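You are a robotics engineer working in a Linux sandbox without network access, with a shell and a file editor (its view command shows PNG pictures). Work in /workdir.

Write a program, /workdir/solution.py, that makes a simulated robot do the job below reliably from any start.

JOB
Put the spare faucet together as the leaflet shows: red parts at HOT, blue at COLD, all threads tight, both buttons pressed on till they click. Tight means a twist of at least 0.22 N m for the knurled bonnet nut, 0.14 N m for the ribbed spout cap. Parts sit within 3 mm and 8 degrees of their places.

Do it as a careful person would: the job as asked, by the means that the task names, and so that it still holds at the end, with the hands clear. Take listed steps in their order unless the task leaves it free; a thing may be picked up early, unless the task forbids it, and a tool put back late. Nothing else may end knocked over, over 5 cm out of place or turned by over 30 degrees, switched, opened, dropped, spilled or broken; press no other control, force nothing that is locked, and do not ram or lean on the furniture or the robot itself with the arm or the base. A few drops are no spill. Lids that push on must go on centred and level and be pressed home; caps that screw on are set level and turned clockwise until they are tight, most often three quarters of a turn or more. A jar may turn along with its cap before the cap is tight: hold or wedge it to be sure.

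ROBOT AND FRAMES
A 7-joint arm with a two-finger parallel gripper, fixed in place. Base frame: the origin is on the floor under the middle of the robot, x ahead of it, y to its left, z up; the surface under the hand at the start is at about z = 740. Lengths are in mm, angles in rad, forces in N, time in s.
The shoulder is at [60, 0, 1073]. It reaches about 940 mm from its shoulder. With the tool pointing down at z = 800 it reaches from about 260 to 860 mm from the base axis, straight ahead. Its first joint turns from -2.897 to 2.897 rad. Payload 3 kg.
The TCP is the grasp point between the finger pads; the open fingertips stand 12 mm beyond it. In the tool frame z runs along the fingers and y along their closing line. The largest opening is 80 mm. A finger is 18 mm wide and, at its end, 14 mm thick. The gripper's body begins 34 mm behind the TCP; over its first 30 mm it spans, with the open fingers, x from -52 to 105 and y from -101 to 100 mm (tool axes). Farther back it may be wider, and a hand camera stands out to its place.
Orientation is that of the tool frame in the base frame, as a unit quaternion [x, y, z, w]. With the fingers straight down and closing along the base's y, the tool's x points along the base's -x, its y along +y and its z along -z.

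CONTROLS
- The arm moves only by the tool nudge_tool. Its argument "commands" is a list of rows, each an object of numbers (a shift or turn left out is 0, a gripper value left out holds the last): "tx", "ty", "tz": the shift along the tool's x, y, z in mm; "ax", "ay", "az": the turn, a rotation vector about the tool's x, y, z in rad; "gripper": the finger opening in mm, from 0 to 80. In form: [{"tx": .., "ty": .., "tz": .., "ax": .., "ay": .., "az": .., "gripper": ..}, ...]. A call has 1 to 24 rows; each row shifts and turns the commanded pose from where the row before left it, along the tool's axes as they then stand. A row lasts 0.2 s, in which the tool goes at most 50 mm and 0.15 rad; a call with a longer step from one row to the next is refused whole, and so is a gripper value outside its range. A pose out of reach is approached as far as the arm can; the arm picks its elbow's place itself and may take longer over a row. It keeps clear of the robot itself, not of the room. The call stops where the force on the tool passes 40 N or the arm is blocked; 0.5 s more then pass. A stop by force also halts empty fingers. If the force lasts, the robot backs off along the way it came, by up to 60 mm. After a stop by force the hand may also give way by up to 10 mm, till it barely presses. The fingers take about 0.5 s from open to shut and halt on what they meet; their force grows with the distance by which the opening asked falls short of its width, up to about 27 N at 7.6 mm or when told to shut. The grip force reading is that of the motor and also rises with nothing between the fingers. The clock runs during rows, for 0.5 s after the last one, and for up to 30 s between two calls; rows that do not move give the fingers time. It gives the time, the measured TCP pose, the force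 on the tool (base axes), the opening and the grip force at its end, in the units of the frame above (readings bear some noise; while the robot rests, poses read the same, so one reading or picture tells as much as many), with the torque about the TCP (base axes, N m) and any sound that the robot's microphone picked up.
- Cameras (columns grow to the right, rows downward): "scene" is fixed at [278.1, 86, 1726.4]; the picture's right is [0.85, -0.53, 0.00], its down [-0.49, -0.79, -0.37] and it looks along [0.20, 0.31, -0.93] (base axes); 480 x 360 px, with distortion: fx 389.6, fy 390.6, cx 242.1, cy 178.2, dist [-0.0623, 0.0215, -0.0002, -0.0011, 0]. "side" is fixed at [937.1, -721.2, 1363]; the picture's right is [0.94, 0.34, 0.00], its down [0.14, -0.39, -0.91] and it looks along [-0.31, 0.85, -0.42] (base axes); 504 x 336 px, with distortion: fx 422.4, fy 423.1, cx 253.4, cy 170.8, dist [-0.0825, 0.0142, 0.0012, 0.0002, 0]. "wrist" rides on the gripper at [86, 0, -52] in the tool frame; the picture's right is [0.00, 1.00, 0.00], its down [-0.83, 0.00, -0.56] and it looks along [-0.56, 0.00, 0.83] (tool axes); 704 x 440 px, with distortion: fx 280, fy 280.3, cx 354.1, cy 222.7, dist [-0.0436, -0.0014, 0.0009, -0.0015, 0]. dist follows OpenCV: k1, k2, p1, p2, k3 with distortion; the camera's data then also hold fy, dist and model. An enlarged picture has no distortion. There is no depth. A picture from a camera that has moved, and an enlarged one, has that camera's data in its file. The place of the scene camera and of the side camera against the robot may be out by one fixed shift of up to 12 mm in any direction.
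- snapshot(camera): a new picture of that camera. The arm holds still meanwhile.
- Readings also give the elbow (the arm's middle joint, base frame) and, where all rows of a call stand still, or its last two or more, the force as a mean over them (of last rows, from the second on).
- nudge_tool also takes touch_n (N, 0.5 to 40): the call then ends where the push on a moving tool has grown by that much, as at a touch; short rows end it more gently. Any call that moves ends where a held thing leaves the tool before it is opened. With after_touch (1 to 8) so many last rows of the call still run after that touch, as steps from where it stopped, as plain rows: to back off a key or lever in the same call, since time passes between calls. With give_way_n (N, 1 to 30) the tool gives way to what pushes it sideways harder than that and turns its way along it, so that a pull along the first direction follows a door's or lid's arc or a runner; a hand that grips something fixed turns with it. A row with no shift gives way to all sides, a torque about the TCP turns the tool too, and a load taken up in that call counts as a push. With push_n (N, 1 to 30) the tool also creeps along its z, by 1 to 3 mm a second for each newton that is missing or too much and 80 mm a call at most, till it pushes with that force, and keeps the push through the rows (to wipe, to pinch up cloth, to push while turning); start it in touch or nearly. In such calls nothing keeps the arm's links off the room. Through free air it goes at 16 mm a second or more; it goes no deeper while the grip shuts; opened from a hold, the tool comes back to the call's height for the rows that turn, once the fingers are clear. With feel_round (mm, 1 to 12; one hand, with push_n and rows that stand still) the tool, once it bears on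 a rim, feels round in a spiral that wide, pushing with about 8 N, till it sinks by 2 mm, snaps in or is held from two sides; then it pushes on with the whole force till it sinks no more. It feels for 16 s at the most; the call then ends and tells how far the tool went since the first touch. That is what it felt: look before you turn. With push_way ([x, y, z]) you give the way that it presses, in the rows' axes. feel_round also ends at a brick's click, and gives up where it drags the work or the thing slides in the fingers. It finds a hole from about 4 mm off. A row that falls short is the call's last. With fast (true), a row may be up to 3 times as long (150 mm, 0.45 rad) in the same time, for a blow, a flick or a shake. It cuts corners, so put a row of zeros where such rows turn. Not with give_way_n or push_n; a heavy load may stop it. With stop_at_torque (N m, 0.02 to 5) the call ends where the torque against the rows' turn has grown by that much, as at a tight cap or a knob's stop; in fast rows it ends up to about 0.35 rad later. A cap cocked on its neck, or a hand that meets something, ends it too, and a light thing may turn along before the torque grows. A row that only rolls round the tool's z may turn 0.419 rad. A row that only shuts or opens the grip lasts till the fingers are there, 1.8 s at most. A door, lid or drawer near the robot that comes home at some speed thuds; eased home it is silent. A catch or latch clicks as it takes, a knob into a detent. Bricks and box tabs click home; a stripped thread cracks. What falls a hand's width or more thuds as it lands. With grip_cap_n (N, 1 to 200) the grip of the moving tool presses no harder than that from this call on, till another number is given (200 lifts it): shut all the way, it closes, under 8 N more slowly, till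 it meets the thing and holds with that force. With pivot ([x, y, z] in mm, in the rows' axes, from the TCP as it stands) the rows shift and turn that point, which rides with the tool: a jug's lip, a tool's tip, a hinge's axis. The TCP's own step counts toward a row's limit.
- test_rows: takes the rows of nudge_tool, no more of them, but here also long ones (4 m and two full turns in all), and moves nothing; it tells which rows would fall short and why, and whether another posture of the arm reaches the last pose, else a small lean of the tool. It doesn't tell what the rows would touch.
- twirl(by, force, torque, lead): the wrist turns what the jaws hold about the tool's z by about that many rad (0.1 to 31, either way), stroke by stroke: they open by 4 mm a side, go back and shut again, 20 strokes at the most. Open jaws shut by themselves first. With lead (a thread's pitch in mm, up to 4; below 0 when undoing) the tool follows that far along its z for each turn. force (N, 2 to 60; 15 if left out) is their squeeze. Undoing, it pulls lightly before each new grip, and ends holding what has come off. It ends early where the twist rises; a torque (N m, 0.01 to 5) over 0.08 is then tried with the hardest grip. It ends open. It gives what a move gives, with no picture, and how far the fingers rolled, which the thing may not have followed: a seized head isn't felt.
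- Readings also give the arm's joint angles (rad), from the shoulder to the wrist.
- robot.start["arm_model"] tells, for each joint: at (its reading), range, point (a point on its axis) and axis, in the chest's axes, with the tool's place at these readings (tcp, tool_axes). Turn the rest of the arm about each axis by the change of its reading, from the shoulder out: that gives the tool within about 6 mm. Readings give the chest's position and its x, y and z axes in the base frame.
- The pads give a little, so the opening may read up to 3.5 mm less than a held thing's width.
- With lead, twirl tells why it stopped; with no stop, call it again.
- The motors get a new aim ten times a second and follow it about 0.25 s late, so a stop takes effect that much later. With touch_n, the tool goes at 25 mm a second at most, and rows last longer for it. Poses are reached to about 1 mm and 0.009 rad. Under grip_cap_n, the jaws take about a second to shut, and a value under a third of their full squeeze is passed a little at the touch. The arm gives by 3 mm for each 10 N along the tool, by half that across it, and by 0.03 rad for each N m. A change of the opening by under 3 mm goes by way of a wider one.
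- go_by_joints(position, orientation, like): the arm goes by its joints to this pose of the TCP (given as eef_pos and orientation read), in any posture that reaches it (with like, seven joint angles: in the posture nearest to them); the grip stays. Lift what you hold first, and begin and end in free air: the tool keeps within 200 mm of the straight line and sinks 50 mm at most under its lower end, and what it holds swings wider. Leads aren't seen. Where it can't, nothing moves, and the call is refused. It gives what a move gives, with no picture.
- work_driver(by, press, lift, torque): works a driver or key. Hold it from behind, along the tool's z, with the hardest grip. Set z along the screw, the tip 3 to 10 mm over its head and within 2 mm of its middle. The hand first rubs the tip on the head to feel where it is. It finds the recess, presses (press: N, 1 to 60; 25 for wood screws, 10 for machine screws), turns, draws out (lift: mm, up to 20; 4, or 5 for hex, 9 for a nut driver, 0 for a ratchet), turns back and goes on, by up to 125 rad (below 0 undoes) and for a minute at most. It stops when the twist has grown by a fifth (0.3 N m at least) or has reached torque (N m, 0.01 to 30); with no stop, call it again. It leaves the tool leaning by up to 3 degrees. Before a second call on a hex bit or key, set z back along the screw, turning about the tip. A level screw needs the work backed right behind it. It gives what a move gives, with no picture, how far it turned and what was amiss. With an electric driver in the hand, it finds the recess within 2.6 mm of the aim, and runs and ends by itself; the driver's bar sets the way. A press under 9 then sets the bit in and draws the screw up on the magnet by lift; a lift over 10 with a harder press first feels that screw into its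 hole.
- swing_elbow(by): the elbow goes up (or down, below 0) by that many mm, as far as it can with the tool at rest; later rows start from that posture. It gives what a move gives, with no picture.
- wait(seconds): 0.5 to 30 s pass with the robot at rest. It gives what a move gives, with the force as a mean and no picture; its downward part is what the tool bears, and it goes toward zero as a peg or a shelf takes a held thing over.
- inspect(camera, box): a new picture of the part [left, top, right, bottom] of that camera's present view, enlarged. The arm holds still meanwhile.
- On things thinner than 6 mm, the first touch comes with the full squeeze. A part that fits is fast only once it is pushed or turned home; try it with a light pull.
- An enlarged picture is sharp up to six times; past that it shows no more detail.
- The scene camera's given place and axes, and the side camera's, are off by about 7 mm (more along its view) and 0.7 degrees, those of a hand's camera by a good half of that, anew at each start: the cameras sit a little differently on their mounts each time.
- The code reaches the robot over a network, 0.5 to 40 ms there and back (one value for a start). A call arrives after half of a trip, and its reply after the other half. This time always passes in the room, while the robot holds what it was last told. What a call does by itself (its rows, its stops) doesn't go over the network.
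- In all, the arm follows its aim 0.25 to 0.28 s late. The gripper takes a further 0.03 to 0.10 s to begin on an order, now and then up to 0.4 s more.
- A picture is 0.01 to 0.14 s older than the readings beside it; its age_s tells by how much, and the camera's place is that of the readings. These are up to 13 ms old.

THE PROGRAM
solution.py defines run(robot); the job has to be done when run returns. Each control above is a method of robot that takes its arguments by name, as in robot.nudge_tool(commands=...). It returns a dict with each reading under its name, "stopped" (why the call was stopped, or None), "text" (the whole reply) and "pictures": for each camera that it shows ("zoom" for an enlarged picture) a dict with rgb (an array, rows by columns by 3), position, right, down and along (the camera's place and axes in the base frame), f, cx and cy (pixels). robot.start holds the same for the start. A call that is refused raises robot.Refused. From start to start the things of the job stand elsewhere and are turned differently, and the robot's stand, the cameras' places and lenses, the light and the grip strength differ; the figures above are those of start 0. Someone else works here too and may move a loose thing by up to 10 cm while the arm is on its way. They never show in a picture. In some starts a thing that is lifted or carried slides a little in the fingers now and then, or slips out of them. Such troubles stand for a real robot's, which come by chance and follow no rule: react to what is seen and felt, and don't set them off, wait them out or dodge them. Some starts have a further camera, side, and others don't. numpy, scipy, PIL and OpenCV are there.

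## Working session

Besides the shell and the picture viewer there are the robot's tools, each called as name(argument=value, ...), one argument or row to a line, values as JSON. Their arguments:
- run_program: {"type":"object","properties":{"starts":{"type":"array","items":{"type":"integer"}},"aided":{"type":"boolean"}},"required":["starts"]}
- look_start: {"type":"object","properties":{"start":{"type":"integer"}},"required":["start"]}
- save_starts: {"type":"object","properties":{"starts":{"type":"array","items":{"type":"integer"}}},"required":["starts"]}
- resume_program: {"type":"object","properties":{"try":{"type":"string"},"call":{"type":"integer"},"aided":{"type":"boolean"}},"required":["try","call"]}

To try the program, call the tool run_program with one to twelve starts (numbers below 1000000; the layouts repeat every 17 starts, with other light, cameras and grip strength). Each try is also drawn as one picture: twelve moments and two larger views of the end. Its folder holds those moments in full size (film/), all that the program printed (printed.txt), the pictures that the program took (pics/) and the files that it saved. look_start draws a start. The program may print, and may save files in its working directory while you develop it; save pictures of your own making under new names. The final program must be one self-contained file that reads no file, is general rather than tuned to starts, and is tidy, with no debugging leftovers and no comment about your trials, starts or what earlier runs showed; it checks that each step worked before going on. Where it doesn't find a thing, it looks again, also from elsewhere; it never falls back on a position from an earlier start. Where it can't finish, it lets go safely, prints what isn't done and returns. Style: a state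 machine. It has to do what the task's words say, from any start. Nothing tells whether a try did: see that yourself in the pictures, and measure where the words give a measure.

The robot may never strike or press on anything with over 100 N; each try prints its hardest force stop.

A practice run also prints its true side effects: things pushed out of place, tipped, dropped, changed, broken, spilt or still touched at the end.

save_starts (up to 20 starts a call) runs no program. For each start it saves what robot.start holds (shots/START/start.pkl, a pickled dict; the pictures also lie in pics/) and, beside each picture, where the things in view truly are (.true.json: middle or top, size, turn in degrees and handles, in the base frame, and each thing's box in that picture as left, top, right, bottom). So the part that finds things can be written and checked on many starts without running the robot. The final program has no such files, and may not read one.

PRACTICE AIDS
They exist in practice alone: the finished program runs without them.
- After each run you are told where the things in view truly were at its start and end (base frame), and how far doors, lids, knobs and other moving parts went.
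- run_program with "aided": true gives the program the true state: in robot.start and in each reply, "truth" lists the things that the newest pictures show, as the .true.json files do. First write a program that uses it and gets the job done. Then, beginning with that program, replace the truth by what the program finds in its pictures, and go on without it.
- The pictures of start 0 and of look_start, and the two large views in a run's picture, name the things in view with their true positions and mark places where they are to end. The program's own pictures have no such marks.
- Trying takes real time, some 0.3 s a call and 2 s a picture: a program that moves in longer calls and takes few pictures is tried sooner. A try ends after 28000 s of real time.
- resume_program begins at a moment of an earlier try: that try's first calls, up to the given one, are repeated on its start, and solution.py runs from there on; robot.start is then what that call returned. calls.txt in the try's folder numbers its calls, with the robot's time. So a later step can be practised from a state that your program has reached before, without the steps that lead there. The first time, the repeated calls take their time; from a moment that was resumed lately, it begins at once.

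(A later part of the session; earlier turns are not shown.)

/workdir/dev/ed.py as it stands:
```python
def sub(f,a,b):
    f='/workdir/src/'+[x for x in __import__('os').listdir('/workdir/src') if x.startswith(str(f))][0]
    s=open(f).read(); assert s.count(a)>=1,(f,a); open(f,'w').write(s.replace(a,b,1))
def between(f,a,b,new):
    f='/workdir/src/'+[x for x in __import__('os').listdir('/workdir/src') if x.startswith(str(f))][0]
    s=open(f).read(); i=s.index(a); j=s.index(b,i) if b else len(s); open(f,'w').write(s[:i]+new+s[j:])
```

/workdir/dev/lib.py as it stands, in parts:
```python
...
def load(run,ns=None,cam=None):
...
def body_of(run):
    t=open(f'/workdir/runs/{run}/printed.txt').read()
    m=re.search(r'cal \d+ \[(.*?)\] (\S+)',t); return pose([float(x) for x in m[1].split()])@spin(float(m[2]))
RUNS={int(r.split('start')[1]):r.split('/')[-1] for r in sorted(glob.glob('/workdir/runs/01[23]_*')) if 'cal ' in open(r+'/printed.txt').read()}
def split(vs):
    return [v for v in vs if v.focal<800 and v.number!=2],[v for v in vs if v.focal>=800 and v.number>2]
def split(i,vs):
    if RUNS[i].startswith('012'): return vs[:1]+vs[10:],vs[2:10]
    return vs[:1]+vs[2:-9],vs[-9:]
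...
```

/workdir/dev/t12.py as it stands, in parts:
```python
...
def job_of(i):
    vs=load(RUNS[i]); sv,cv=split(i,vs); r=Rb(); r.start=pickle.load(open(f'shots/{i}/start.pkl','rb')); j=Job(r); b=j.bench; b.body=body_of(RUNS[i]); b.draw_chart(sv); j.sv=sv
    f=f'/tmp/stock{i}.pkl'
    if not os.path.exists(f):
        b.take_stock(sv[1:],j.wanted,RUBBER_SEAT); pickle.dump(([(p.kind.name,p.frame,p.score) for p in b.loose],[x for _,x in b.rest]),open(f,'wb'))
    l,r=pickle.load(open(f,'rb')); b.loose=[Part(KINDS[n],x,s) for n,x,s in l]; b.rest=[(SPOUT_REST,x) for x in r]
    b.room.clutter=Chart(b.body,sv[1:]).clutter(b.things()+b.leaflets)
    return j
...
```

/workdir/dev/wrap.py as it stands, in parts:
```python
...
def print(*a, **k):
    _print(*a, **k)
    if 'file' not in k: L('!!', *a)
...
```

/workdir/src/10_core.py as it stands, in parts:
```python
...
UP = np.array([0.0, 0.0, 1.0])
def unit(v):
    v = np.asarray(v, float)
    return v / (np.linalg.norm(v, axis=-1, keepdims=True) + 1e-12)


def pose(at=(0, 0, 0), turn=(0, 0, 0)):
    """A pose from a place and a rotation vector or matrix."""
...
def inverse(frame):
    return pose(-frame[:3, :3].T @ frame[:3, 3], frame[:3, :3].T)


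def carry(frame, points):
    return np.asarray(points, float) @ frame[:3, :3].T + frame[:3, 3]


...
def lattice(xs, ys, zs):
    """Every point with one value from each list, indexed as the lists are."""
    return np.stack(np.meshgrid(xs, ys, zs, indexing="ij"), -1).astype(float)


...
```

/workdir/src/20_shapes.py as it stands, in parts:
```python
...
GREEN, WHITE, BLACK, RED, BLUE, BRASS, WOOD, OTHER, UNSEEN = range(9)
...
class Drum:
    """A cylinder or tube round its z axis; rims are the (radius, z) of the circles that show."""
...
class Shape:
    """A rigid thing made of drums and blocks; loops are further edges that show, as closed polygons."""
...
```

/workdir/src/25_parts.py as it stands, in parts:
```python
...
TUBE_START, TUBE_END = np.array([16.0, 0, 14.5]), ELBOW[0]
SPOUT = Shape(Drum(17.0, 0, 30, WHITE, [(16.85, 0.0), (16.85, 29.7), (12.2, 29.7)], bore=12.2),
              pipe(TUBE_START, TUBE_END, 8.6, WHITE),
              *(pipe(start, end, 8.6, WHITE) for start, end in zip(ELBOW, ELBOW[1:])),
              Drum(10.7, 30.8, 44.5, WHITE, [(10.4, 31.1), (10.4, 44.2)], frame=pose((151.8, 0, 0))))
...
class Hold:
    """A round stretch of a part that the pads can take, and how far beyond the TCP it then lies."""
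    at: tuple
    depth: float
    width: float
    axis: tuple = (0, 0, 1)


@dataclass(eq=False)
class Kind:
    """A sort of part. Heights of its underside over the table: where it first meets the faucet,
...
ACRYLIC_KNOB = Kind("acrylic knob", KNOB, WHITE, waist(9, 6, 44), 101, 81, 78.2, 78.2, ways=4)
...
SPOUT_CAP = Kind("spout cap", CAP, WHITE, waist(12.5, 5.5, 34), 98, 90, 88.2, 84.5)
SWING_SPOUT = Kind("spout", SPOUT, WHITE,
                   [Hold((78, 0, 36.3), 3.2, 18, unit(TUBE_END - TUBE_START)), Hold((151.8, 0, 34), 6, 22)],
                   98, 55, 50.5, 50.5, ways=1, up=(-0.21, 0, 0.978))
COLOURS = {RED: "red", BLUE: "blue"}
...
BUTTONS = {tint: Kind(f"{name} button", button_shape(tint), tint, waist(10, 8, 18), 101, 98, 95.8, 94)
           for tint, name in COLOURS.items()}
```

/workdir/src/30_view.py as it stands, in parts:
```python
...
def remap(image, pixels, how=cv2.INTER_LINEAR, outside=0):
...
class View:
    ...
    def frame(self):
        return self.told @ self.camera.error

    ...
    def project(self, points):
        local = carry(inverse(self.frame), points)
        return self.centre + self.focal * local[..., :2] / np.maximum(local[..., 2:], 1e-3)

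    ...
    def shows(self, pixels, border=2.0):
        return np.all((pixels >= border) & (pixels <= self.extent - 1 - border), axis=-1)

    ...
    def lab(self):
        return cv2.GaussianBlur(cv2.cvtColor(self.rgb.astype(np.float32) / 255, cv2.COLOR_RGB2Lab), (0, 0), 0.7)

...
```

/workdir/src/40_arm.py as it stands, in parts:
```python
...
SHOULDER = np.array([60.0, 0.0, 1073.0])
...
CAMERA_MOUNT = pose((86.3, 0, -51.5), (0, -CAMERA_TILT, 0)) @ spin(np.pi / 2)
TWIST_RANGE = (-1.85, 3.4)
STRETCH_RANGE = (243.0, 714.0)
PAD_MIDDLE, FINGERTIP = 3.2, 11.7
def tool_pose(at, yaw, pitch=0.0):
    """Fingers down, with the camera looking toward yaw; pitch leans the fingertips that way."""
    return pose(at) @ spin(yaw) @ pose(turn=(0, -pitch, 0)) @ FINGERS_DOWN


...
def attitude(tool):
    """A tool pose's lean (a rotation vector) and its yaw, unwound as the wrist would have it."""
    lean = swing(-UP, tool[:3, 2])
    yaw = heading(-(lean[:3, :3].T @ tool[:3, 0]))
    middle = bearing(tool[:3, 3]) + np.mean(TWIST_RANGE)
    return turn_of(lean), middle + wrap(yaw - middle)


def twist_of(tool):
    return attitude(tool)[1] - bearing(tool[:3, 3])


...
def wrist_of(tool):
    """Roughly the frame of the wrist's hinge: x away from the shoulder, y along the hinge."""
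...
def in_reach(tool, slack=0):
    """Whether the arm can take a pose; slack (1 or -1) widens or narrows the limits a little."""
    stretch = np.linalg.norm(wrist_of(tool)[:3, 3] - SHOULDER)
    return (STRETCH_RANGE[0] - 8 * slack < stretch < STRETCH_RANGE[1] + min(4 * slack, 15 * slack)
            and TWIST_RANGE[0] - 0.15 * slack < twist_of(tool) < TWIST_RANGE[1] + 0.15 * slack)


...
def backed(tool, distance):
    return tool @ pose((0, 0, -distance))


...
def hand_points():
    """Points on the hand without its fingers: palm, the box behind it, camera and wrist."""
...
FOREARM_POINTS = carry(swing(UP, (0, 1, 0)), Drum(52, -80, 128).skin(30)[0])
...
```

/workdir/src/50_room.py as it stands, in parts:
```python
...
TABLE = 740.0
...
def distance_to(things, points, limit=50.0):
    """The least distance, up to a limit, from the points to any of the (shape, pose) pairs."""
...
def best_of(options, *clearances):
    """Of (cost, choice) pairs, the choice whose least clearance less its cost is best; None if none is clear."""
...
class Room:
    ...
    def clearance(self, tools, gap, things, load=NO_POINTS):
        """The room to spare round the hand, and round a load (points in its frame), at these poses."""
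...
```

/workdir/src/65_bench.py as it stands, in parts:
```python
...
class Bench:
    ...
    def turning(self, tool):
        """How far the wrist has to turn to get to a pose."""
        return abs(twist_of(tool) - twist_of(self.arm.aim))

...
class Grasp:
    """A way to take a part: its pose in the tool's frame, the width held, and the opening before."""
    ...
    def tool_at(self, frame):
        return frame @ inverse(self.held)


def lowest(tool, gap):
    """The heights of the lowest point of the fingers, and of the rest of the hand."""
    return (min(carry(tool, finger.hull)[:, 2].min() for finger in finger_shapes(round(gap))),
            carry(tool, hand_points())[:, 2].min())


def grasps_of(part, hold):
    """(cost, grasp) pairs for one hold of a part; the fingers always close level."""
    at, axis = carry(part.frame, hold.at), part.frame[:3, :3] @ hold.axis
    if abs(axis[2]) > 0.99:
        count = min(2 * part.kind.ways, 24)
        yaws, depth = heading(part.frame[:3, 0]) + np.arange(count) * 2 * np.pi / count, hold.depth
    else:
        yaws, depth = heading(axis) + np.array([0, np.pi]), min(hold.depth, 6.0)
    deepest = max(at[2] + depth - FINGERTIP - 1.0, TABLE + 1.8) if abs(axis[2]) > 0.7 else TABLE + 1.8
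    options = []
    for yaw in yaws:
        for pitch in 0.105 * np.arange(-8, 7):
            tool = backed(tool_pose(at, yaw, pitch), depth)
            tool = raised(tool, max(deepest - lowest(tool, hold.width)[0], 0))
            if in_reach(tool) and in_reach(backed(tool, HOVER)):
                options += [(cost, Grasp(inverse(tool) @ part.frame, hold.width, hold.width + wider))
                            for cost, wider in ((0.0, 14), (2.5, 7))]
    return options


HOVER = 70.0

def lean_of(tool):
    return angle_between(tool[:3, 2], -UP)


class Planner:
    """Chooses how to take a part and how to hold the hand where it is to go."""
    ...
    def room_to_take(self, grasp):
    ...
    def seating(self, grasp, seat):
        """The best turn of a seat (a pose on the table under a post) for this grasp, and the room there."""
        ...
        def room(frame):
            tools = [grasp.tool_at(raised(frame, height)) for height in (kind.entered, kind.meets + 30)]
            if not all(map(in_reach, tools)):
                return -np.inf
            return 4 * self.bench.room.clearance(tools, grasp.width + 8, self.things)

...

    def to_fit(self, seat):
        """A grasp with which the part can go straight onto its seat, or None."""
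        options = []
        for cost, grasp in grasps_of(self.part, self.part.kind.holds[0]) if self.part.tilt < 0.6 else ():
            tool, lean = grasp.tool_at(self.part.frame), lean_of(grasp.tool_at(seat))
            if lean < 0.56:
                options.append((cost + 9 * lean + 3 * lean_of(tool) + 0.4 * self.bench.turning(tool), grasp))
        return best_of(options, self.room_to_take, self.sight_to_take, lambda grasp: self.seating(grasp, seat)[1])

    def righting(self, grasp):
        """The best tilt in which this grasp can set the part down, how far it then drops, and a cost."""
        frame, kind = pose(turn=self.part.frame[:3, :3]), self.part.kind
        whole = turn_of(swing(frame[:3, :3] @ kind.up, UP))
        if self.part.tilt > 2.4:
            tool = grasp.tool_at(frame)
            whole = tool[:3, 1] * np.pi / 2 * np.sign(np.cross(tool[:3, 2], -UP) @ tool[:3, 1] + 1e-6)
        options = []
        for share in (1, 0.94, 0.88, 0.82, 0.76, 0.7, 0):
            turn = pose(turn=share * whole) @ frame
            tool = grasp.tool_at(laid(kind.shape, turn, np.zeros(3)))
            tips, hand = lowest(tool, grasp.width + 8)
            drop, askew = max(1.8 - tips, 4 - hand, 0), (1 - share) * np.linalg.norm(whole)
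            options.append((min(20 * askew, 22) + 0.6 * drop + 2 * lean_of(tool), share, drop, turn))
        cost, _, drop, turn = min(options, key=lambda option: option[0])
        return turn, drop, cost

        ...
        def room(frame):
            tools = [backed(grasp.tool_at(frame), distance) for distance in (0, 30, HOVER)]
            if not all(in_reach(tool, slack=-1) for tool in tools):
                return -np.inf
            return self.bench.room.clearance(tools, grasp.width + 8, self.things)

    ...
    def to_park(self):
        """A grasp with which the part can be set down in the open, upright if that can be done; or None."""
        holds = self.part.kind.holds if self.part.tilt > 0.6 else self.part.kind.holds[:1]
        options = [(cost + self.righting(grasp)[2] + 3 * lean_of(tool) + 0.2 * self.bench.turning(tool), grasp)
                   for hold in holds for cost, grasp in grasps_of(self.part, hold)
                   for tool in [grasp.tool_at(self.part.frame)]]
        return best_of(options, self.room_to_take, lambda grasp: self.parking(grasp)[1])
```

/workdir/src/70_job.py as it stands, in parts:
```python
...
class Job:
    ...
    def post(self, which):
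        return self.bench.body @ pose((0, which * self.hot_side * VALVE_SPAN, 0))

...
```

View /workdir/view/a.png

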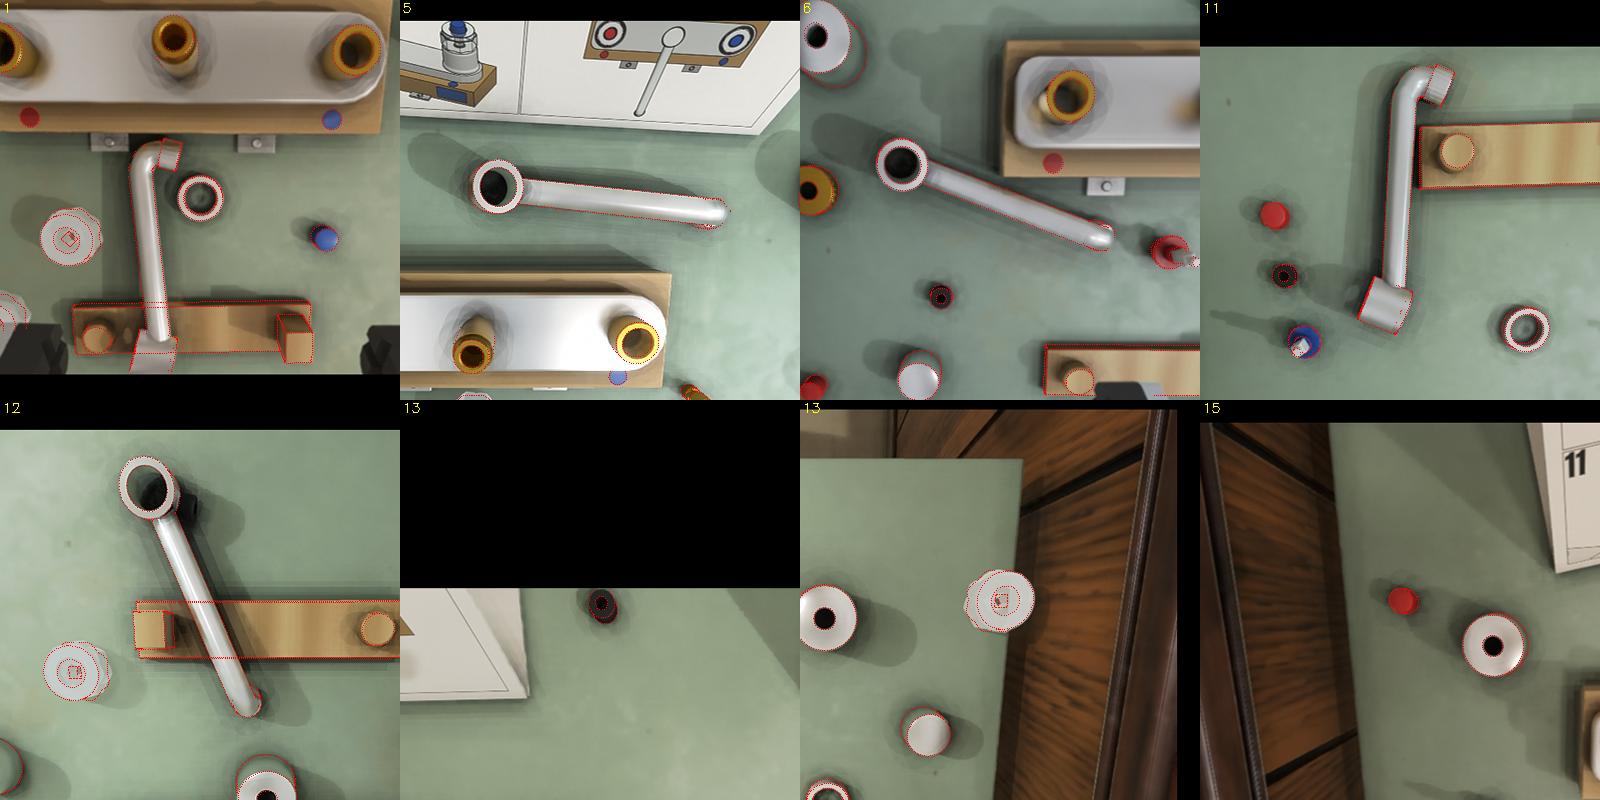

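```bash
cd /workdir; cat > dev/t13.py <<'EOF'
exec(open('/workdir/dev/t12.py').read())
ims=[]
for i in (13,15,5,8,3,9):
    vs=load(RUNS[i]); sv,cv_=split(i,vs); b=body_of(RUNS[i])
    xs=np.arange(-330,200,1.); zs=np.arange(260,-120,-1.); ys=np.arange(300,400,2.)
    S=[]
    for y in ys:
        g=carry(b,lattice(xs,[y],zs)[:,0].transpose(1,0,2)); W=[];M=[]
        for v in sv:
            px=v.project(g); L=remap(v.lab[...,0],px); m=(remap(v.tints,px,cv2.INTER_NEAREST,UNSEEN)!=UNSEEN)&v.shows(px,6)
            m=cv2.erode(m.astype(np.uint8),np.ones((15,15)))>0
            L=cv2.GaussianBlur(L,(0,0),1)-cv2.GaussianBlur(L,(0,0),4); L/=np.sqrt(cv2.GaussianBlur(L*L,(0,0),8)+.05)
            W.append(L*m); M.append(m)
        W=np.array(W); M=np.array(M,float)
        S.append(((W.sum(0)**2-(W**2).sum(0)).sum(1),(M.sum(0)**2-M.sum(0)).sum(1)))
    S=np.array(S); o=f'{i}'
    for k in range(0,len(zs),30):
        s=S[:,0,k:k+30].sum(1)/(S[:,1,k:k+30].sum(1)+3000); o+=f' z{zs[k]-15:.0f}:{ys[s.argmax()]:.0f}({s.max():.2f})'
    print(o)
EOF
python3 dev/t13.py; grep -n -i "spout" runs/01[01]_start0/printed.txt | head -20
```

```text
13 z245:300(0.00) z215:300(0.00) z185:300(0.00) z155:322(0.00) z125:334(0.26) z95:332(0.43) z65:338(0.56) z35:338(0.68) z5:314(0.66) z-25:340(0.30) z-55:350(0.19) z-85:358(0.15) z-115:366(0.11)
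15 z245:300(0.00) z215:300(0.00) z185:300(0.00) z155:320(0.00) z125:336(0.31) z95:336(0.55) z65:336(0.52) z35:338(0.62) z5:338(0.65) z-25:322(0.46) z-55:350(0.26) z-85:358(0.30) z-115:368(0.25)
5 z245:300(0.00) z215:300(0.00) z185:300(0.00) z155:314(0.00) z125:320(0.37) z95:326(0.13) z65:338(0.47) z35:338(0.57) z5:314(0.66) z-25:340(0.21) z-55:344(0.10) z-85:374(0.11) z-115:396(0.04)
8 z245:300(0.00) z215:300(0.00) z185:300(0.00) z155:300(0.00) z125:320(0.36) z95:334(0.37) z65:338(0.58) z35:338(0.69) z5:316(0.76) z-25:340(0.31) z-55:352(0.26) z-85:356(0.26) z-115:376(0.22)
3 z245:300(0.00) z215:300(0.00) z185:300(0.00) z155:306(0.00) z125:324(0.04) z95:334(0.31) z65:338(0.56) z35:338(0.65) z5:316(0.68) z-25:340(0.25) z-55:352(0.20) z-85:358(0.18) z-115:366(0.13)
9 z245:300(0.00) z215:300(0.00) z185:300(0.00) z155:316(0.01) z125:332(0.19) z95:334(0.34) z65:338(0.48) z35:340(0.56) z5:316(0.61) z-25:340(0.26) z-55:342(0.15) z-85:382(0.12) z-115:372(0.09)
```

View /workdir/runs/014_start8/pics/000_side.png

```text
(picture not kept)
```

```bash
cd /workdir; python3 - <<'EOF'
exec(open('/workdir/dev/ed.py').read())
sub(25,'''    """A round stretch of a part that the pads can take, and how far beyond the TCP it then lies."""
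    at: tuple
    depth: float
    width: float
    axis: tuple = (0, 0, 1)
''','''    """A round stretch of a part that the pads can take, and how far beyond the TCP it then lies."""
    at: tuple
    depth: float
    width: float
    axis: tuple = (0, 0, 1)
    cost: float = 0.0
''')
sub(25,'''SWING_SPOUT = Kind("spout", SPOUT, WHITE,
                   [Hold((78, 0, 36.3), 3.2, 18, unit(TUBE_END - TUBE_START)), Hold((151.8, 0, 34), 6, 22)],
                   98, 55, 50.5, 50.5, ways=1, up=(-0.21, 0, 0.978))''','''TUBE_HOLDS = [Hold(TUBE_START + along * TUBE_WAY, 3.2, 18, TUBE_WAY, abs(along - 62) / 10)
              for along in (62, 46, 78, 30, 94, 110)]
NOZZLE_HOLD = Hold((151.8, 0, 34), 6, 22, cost=4)
SWING_SPOUT = Kind("spout", SPOUT, WHITE, TUBE_HOLDS, 98, 55, 50.5, 50.5, ways=1, up=(-0.21, 0, 0.978))''')
sub(25,"SPOUT = Shape(Drum(17.0","TUBE_WAY = unit(TUBE_END - TUBE_START)\nSPOUT = Shape(Drum(17.0")
between(65,"def grasps_of(","HOVER = 70.0",'''def grasps_of(part, hold, turns=24):
    """(cost, grasp) pairs for one hold of a part, with the fingers in so many turns about its axis."""
    at, axis = carry(part.frame, hold.at), part.frame[:3, :3] @ hold.axis
    upright = abs(axis[2]) > 0.99
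    across = part.frame[:3, 1] if upright else unit(np.cross(UP, axis))
    depth = hold.depth if upright else min(hold.depth, 6.0)
    deepest = max(at[2] + depth - FINGERTIP - 1.0 if abs(axis[2]) > 0.7 else 0, TABLE + 1.8)
    options = []
    for angle in np.arange(turns) * 2 * np.pi / turns:
        closing = pose(turn=angle * axis)[:3, :3] @ across
        down = unit(closing[2] * closing - UP)
        plumb = pose(at, np.array([np.cross(closing, down), closing, down]).T)
        for pitch in 0.105 * np.arange(-6, 9) if abs(closing[2]) < 0.52 else ():
            tool = backed(plumb @ pose(turn=(0, pitch, 0)), depth)
            for cost, wider in ((0.0, 14), (2.5, 7)) if in_reach(tool) and in_reach(backed(tool, HOVER)) else ():
                lift = max(deepest - lowest(tool, hold.width + wider)[0], 0)
                grasp = Grasp(inverse(pose(lift * down / down[2]) @ tool) @ part.frame, hold.width, hold.width + wider)
                if lift < 7:
                    options.append((cost + hold.cost + 6 * abs(closing[2]), grasp))
    return options


''')
between(65,"    def to_fit(","    def righting(",'''    def to_fit(self, seat):
        """A grasp with which the part can go straight onto its seat, or None."""
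        options, kind = [], self.part.kind
        for hold in kind.holds if self.part.tilt < 0.6 else ():
            for cost, grasp in grasps_of(self.part, hold, 8 if kind is ACRYLIC_KNOB else 24):
                tool, lean = grasp.tool_at(self.part.frame), lean_of(grasp.tool_at(seat))
                if lean < 0.56:
                    options.append((cost + 9 * lean + 3 * lean_of(tool) + 0.4 * self.bench.turning(tool), grasp))
        return best_of(options, self.room_to_take, self.sight_to_take, lambda grasp: self.seating(grasp, seat)[1])

''')
sub(65,"holds = self.part.kind.holds if self.part.tilt > 0.6 else self.part.kind.holds[:1]","holds = self.part.kind.holds + [NOZZLE_HOLD] * (self.part.kind is SWING_SPOUT and self.part.tilt > 0.6)")
sub(40,"TWIST_RANGE = (-1.85, 3.4)","TWIST_RANGE = (-1.9, 3.5)")
EOF
(timeout 560 python3 dev/t12.py 1 5 6 11 > /tmp/a.txt 2>&1 &  timeout 560 python3 dev/t12.py  12 13 15 > /tmp/b.txt 2>&1; wait); cat /tmp/a.txt /tmp/b.txt
cat > dev/t13.py <<'EOF'
exec(open('/workdir/dev/t12.py').read())
j=job_of(15); b=j.bench; p=[p for p in b.loose if p.kind is BUTTONS[RED]][0]; at=carry(p.frame,(0,0,10))
for yaw in np.radians(np.arange(-90,270,10)):
    o=f'{np.degrees(yaw):4.0f}'
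    for pitch in np.arange(-.9,.7,.1):
        t=backed(tool_pose(at,yaw,pitch),8); st=np.linalg.norm(wrist_of(t)[:3,3]-SHOULDER)
        if st<719:
            h=carry(t,hand_points()); arm=np.concatenate([h,carry(wrist_of(t),FOREARM_POINTS)])
            o+=f' | p{pitch:.1f} s{st:.0f} tw{twist_of(t):.2f} z{h[:,2].min()-740:.0f} w{distance_to(b.room.furniture[:3],arm):.0f} l{distance_to(b.leaflets,arm):.0f}'
    if '|' in o: print(o)
EOF
python3 dev/t13.py
```

```text
1: [rubber seat [383. 784.] b[166. 179.] e1 lean0.42 room8.8 2s] [nylon ring [336. 465.] b[-93. -13.] e1 lean9.00 room0.0 6s] [spout [279. 458.] b[-138.   22.] e1 lean0.53 room10.0 2s PARK 2.4 10.0]
5: [red cartridge [319.  32.] b[-292. -222.] e1 lean0.32 room10.0 0s] [blue cartridge [348. 539.] b[-261.  285.] e1 lean0.53 room6.9 2s] [spout [700. 169.] b[ 89. -86.] e1 lean0.67 room4.7 4s]
6: [bonnet nut [ 529. -605.] b[-55. 274.] e1 lean0.32 room5.7 1s] [chrome bell [ 510. -701.] b[ 42. 255.] e2 lean0.32 room6.0 0s] [red button [ 540. -443.] b[-217.  285.] e1 lean0.53 room7.0 2s] [spout [ 390. -598.] b[-62. 135.] e2 lean0.41 room5.1 3s]
11: [rubber seat [604. 381.] b[ -13. -312.] e1 lean0.21 room8.6 8s] [chrome bell [313. 826.] b[ 96. 208.] e1 lean0.42 room10.0 0s] [acrylic knob [215. 780.] b[ -6. 245.] e1 lean0.32 room0.7 0s] [spout [169. 594.] b[-171.  146.] e2 lean0.00 room10.0 2s PARK 0.0 22.0]
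12: [rubber seat [ 690. -291.] b[  81. -546.] e607 lean0.00 room0.1 4s] [blue button [579. -90.] b[ -30. -345.] e0 lean0.32 room10.0 3s]
13: [rubber seat [   4. -806.] b[ 196. -251.] e1 lean9.00 room0.0 2s] [acrylic knob [ 556. -372.] b[-238.  302.] e1 lean9.00 room0.0 3s]
15: [red button [814. 424.] b[103. 268.] e2 lean9.00 room0.0 0s] [spout [491. 230.] b[-219.   74.] e1 lean0.31 room9.1 1s]
 -10 | p0.6 s716 tw-0.69 z-2 w-55 l50
   0 | p0.5 s716 tw-0.51 z8 w-40 l50 | p0.6 s707 tw-0.51 z-2 w-40 l50
  10 | p0.5 s710 tw-0.34 z8 w-38 l40 | p0.6 s702 tw-0.34 z-2 w-37 l44
  20 | p0.4 s718 tw-0.16 z19 w-34 l24 | p0.5 s707 tw-0.16 z8 w-32 l27 | p0.6 s699 tw-0.16 z-2 w-31 l30
  30 | p0.4 s717 tw0.01 z19 w-27 l18 | p0.5 s706 tw0.01 z8 w-25 l18 | p0.6 s698 tw0.01 z-2 w-22 l19
  40 | p0.4 s719 tw0.19 z19 w-17 l13 | p0.5 s708 tw0.19 z8 w-14 l12 | p0.6 s699 tw0.19 z-2 w-11 l11
  50 | p0.5 s711 tw0.36 z8 w-1 l7 | p0.6 s702 tw0.36 z-2 w2 l5
  60 | p0.5 s716 tw0.54 z8 w13 l2 | p0.6 s708 tw0.54 z-2 w17 l1
  70 | p0.6 s717 tw0.71 z-2 w34 l-2
 160 | p-0.9 s716 tw2.28 z0 w-76 l50 | p-0.8 s718 tw2.28 z7 w-73 l50
 170 | p-0.9 s702 tw2.45 z0 w-60 l50 | p-0.8 s705 tw2.45 z7 w-59 l50 | p-0.7 s710 tw2.45 z14 w-58 l50 | p-0.6 s716 tw2.45 z21 w-57 l50
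 180 | p-0.9 s694 tw2.63 z0 w-42 l50 | p-0.8 s697 tw2.63 z7 w-42 l50 | p-0.7 s701 tw2.63 z14 w-42 l50 | p-0.6 s707 tw2.63 z21 w-42 l50 | p-0.5 s716 tw2.63 z28 w-42 l50
 190 | p-0.9 s690 tw2.80 z0 w-34 l50 | p-0.8 s692 tw2.80 z7 w-36 l50 | p-0.7 s696 tw2.80 z14 w-37 l47 | p-0.6 s702 tw2.80 z21 w-38 l44 | p-0.5 s710 tw2.80 z28 w-40 l40
 200 | p-0.9 s690 tw2.98 z0 w-26 l38 | p-0.8 s691 tw2.98 z7 w-28 l36 | p-0.7 s693 tw2.98 z14 w-29 l33 | p-0.6 s699 tw2.98 z21 w-31 l30 | p-0.5 s707 tw2.98 z28 w-34 l27 | p-0.4 s718 tw2.98 z35 w-36 l24
 210 | p-0.9 s691 tw3.15 z0 w-15 l24 | p-0.8 s690 tw3.15 z7 w-18 l22 | p-0.7 s693 tw3.15 z14 w-20 l21 | p-0.6 s698 tw3.15 z21 w-22 l19 | p-0.5 s706 tw3.15 z28 w-25 l18 | p-0.4 s717 tw3.15 z35 w-29 l18
 220 | p-0.9 s690 tw3.33 z0 w-2 l8 | p-0.8 s691 tw3.33 z7 w-5 l10 | p-0.7 s694 tw3.33 z14 w-8 l11 | p-0.6 s699 tw3.33 z21 w-11 l11 | p-0.5 s708 tw3.33 z28 w-14 l12 | p-0.4 s719 tw3.33 z35 w-18 l13
 230 | p-0.9 s691 tw3.50 z0 w13 l0 | p-0.8 s693 tw3.50 z7 w9 l1 | p-0.7 s696 tw3.50 z14 w6 l3 | p-0.6 s702 tw3.50 z21 w2 l5 | p-0.5 s711 tw3.50 z28 w-1 l7
 240 | p-0.9 s695 tw3.68 z0 w29 l-3 | p-0.8 s698 tw3.68 z7 w26 l-1 | p-0.7 s702 tw3.68 z14 w18 l1 | p-0.6 s708 tw3.68 z21 w10 l2 | p-0.5 s716 tw3.68 z28 w-1 l4
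 250 | p-0.9 s704 tw3.86 z0 w36 l1 | p-0.8 s707 tw3.86 z7 w27 l-0 | p-0.7 s711 tw3.86 z14 w17 l-1 | p-0.6 s717 tw3.85 z21 w8 l-3
 260 | p-0.9 s718 tw-2.25 z0 w38 l-2
```

```bash
cd /workdir; cat > dev/t13.py <<'EOF'
exec(open('/workdir/dev/t12.py').read())
j=job_of(13); b=j.bench; p=[p for p in b.loose if p.kind is ACRYLIC_KNOB][1]; at=carry(p.frame,(0,0,9)); print(at, b.chart.high)
for yaw in np.radians([-30,-15,0,15,30,165,180,195]):
    o=f'{np.degrees(yaw):4.0f}'
    for pitch in np.arange(0,.7,.1)*(1 if yaw<2 else -1):
        t=backed(tool_pose(at,yaw,pitch),6); st=np.linalg.norm(wrist_of(t)[:3,3]-SHOULDER)
        h=carry(t,hand_points()); fa=carry(wrist_of(t),FOREARM_POINTS)
        o+=f' | p{pitch:.1f} tw{twist_of(t):.2f} z{h[:,2].min()-740:.0f} w{distance_to(b.room.furniture[:3],h):.0f} {distance_to(b.room.furniture[:3],fa):.0f}'
    if '|' in o: print(o)
pl=Planner(b,p)
for c,g in grasps_of(p,p.kind.holds[0]):
    t=g.tool_at(p.frame)
    if abs(attitude(t)[1])<.1: print(c,lean_of(t),t[:3,2],pl.room_to_take(g),b.room.clearance([t],g.opening,pl.things), pl.seating(g,j.post(1))[1])
EOF
python3 dev/t13.py
```

```text
[ 556.21 -372.39  749.79] [216. 318.]
 -30 | p0.0 tw0.12 z51 w-53 -20 | p0.1 tw0.12 z46 w-43 -2 | p0.2 tw0.12 z36 w-36 15 | p0.3 tw0.12 z26 w-30 30 | p0.4 tw0.12 z15 w-25 42 | p0.5 tw0.12 z5 w-21 50 | p0.6 tw0.12 z-6 w-17 50
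 -15 | p0.0 tw0.38 z51 w-34 -20 | p0.1 tw0.38 z46 w-22 -2 | p0.2 tw0.38 z36 w-17 15 | p0.3 tw0.38 z26 w-11 30 | p0.4 tw0.38 z15 w-5 41 | p0.5 tw0.38 z5 w1 50 | p0.6 tw0.38 z-6 w7 50
   0 | p0.0 tw0.64 z51 w-24 -20 | p0.1 tw0.64 z46 w-19 -2 | p0.2 tw0.64 z36 w-14 14 | p0.3 tw0.65 z26 w-8 28 | p0.4 tw0.65 z15 w-2 39 | p0.5 tw0.65 z5 w4 50 | p0.6 tw0.65 z-6 w11 50
  15 | p0.0 tw0.91 z51 w-32 -20 | p0.1 tw0.91 z46 w-22 -4 | p0.2 tw0.91 z36 w-16 11 | p0.3 tw0.91 z26 w-11 24 | p0.4 tw0.91 z15 w-5 36 | p0.5 tw0.91 z5 w1 47 | p0.6 tw0.91 z-6 w7 50
  30 | p0.0 tw1.17 z51 w-50 -20 | p0.1 tw1.17 z46 w-43 -7 | p0.2 tw1.17 z36 w-37 6 | p0.3 tw1.17 z26 w-31 18 | p0.4 tw1.17 z15 w-25 29 | p0.5 tw1.17 z5 w-21 40 | p0.6 tw1.17 z-6 w-17 50
 165 | p-0.0 tw3.52 z51 w-83 -20 | p-0.1 tw3.52 z49 w-76 -2 | p-0.2 tw3.52 z44 w-68 15 | p-0.3 tw3.52 z37 w-58 30 | p-0.4 tw3.53 z31 w-48 41 | p-0.5 tw3.53 z24 w-37 50 | p-0.6 tw3.53 z18 w-26 50
 180 | p-0.0 tw3.79 z51 w-83 -20 | p-0.1 tw3.79 z49 w-76 -2 | p-0.2 tw3.79 z44 w-67 14 | p-0.3 tw3.79 z37 w-58 28 | p-0.4 tw3.79 z31 w-47 39 | p-0.5 tw3.79 z24 w-36 50 | p-0.6 tw3.79 z18 w-24 50
 195 | p-0.0 tw-2.24 z51 w-83 -20 | p-0.1 tw-2.24 z49 w-76 -4 | p-0.2 tw-2.23 z44 w-68 11 | p-0.3 tw-2.23 z37 w-58 24 | p-0.4 tw-2.23 z31 w-48 36 | p-0.5 tw-2.23 z24 w-37 47 | p-0.6 tw-2.23 z18 w-26 50
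0.0 0.63 [ 0.59  0.   -0.81] -inf -inf 40.0
2.5 0.63 [ 0.59  0.   -0.81] -inf -inf 40.0
0.0 0.5250000000000001 [ 0.5   0.   -0.87] -inf -inf 40.0
2.5 0.5250000000000001 [ 0.5   0.   -0.87] -inf -inf 40.0
0.0 0.42 [ 0.41  0.   -0.91] -9.388202721729726 -9.388202721729726 40.0
2.5 0.42 [ 0.41  0.   -0.91] -9.388202721729726 -9.388202721729726 40.0
0.0 0.315 [ 0.31  0.   -0.95] -6.564501280322162 -6.564501280322162 40.0
2.5 0.315 [ 0.31  0.   -0.95] -6.564501280322162 -6.564501280322162 40.0
0.0 0.21 [ 0.21  0.   -0.98] -9.496953361351302 -9.496953361351302 40.0
2.5 0.21 [ 0.21  0.   -0.98] -9.496953361351302 -9.496953361351302 40.0
0.0 0.105 [ 0.1   0.   -0.99] -12.257142164729316 -12.257142164729316 40.0
2.5 0.105 [ 0.1   0.   -0.99] -12.257142164729316 -12.257142164729316 40.0
0.0 0.0 [ 0.  0. -1.] -14.758496385019782 -14.758496385019782 40.0
2.5 0.0 [ 0.  0. -1.] -14.758496385019782 -14.758496385019782 40.0
0.0 0.105 [-0.1   0.   -0.99] -30.64571600815185 -30.64571600815185 40.0
2.5 0.105 [-0.1   0.   -0.99] -30.64571600815185 -30.64571600815185 40.0
0.0 0.21 [-0.21  0.   -0.98] -46.07657824823821 -46.07657824823821 40.0
2.5 0.21 [-0.21  0.   -0.98] -46.07657824823821 -46.07657824823821 40.0
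0.0 0.315 [-0.31  0.   -0.95] -60.87603309443966 -60.87603309443966 40.0
2.5 0.315 [-0.31  0.   -0.95] -60.87603309443966 -60.87603309443966 40.0
0.0 0.42 [-0.41  0.   -0.91] -74.88106640891243 -74.88106640891243 40.0
2.5 0.42 [-0.41  0.   -0.91] -74.88106640891243 -74.88106640891243 40.0
0.0 0.5250000000000001 [-0.5   0.   -0.87] -87.93741450728726 -87.93741450728726 40.0
2.5 0.5250000000000001 [-0.5   0.   -0.87] -87.93741450728726 -87.93741450728726 40.0
0.0 0.63 [-0.59  0.   -0.81] -99.90126335379296 -99.90126335379296 40.0
2.5 0.63 [-0.59  0.   -0.81] -99.90126335379296 -99.90126335379296 40.0
0.0 0.7349999999999999 [-0.67  0.   -0.74] -110.6408326548123 -110.6408326548123 40.0
2.5 0.7349999999999999 [-0.67  0.   -0.74] -110.6408326548123 -110.6408326548123 40.0
```

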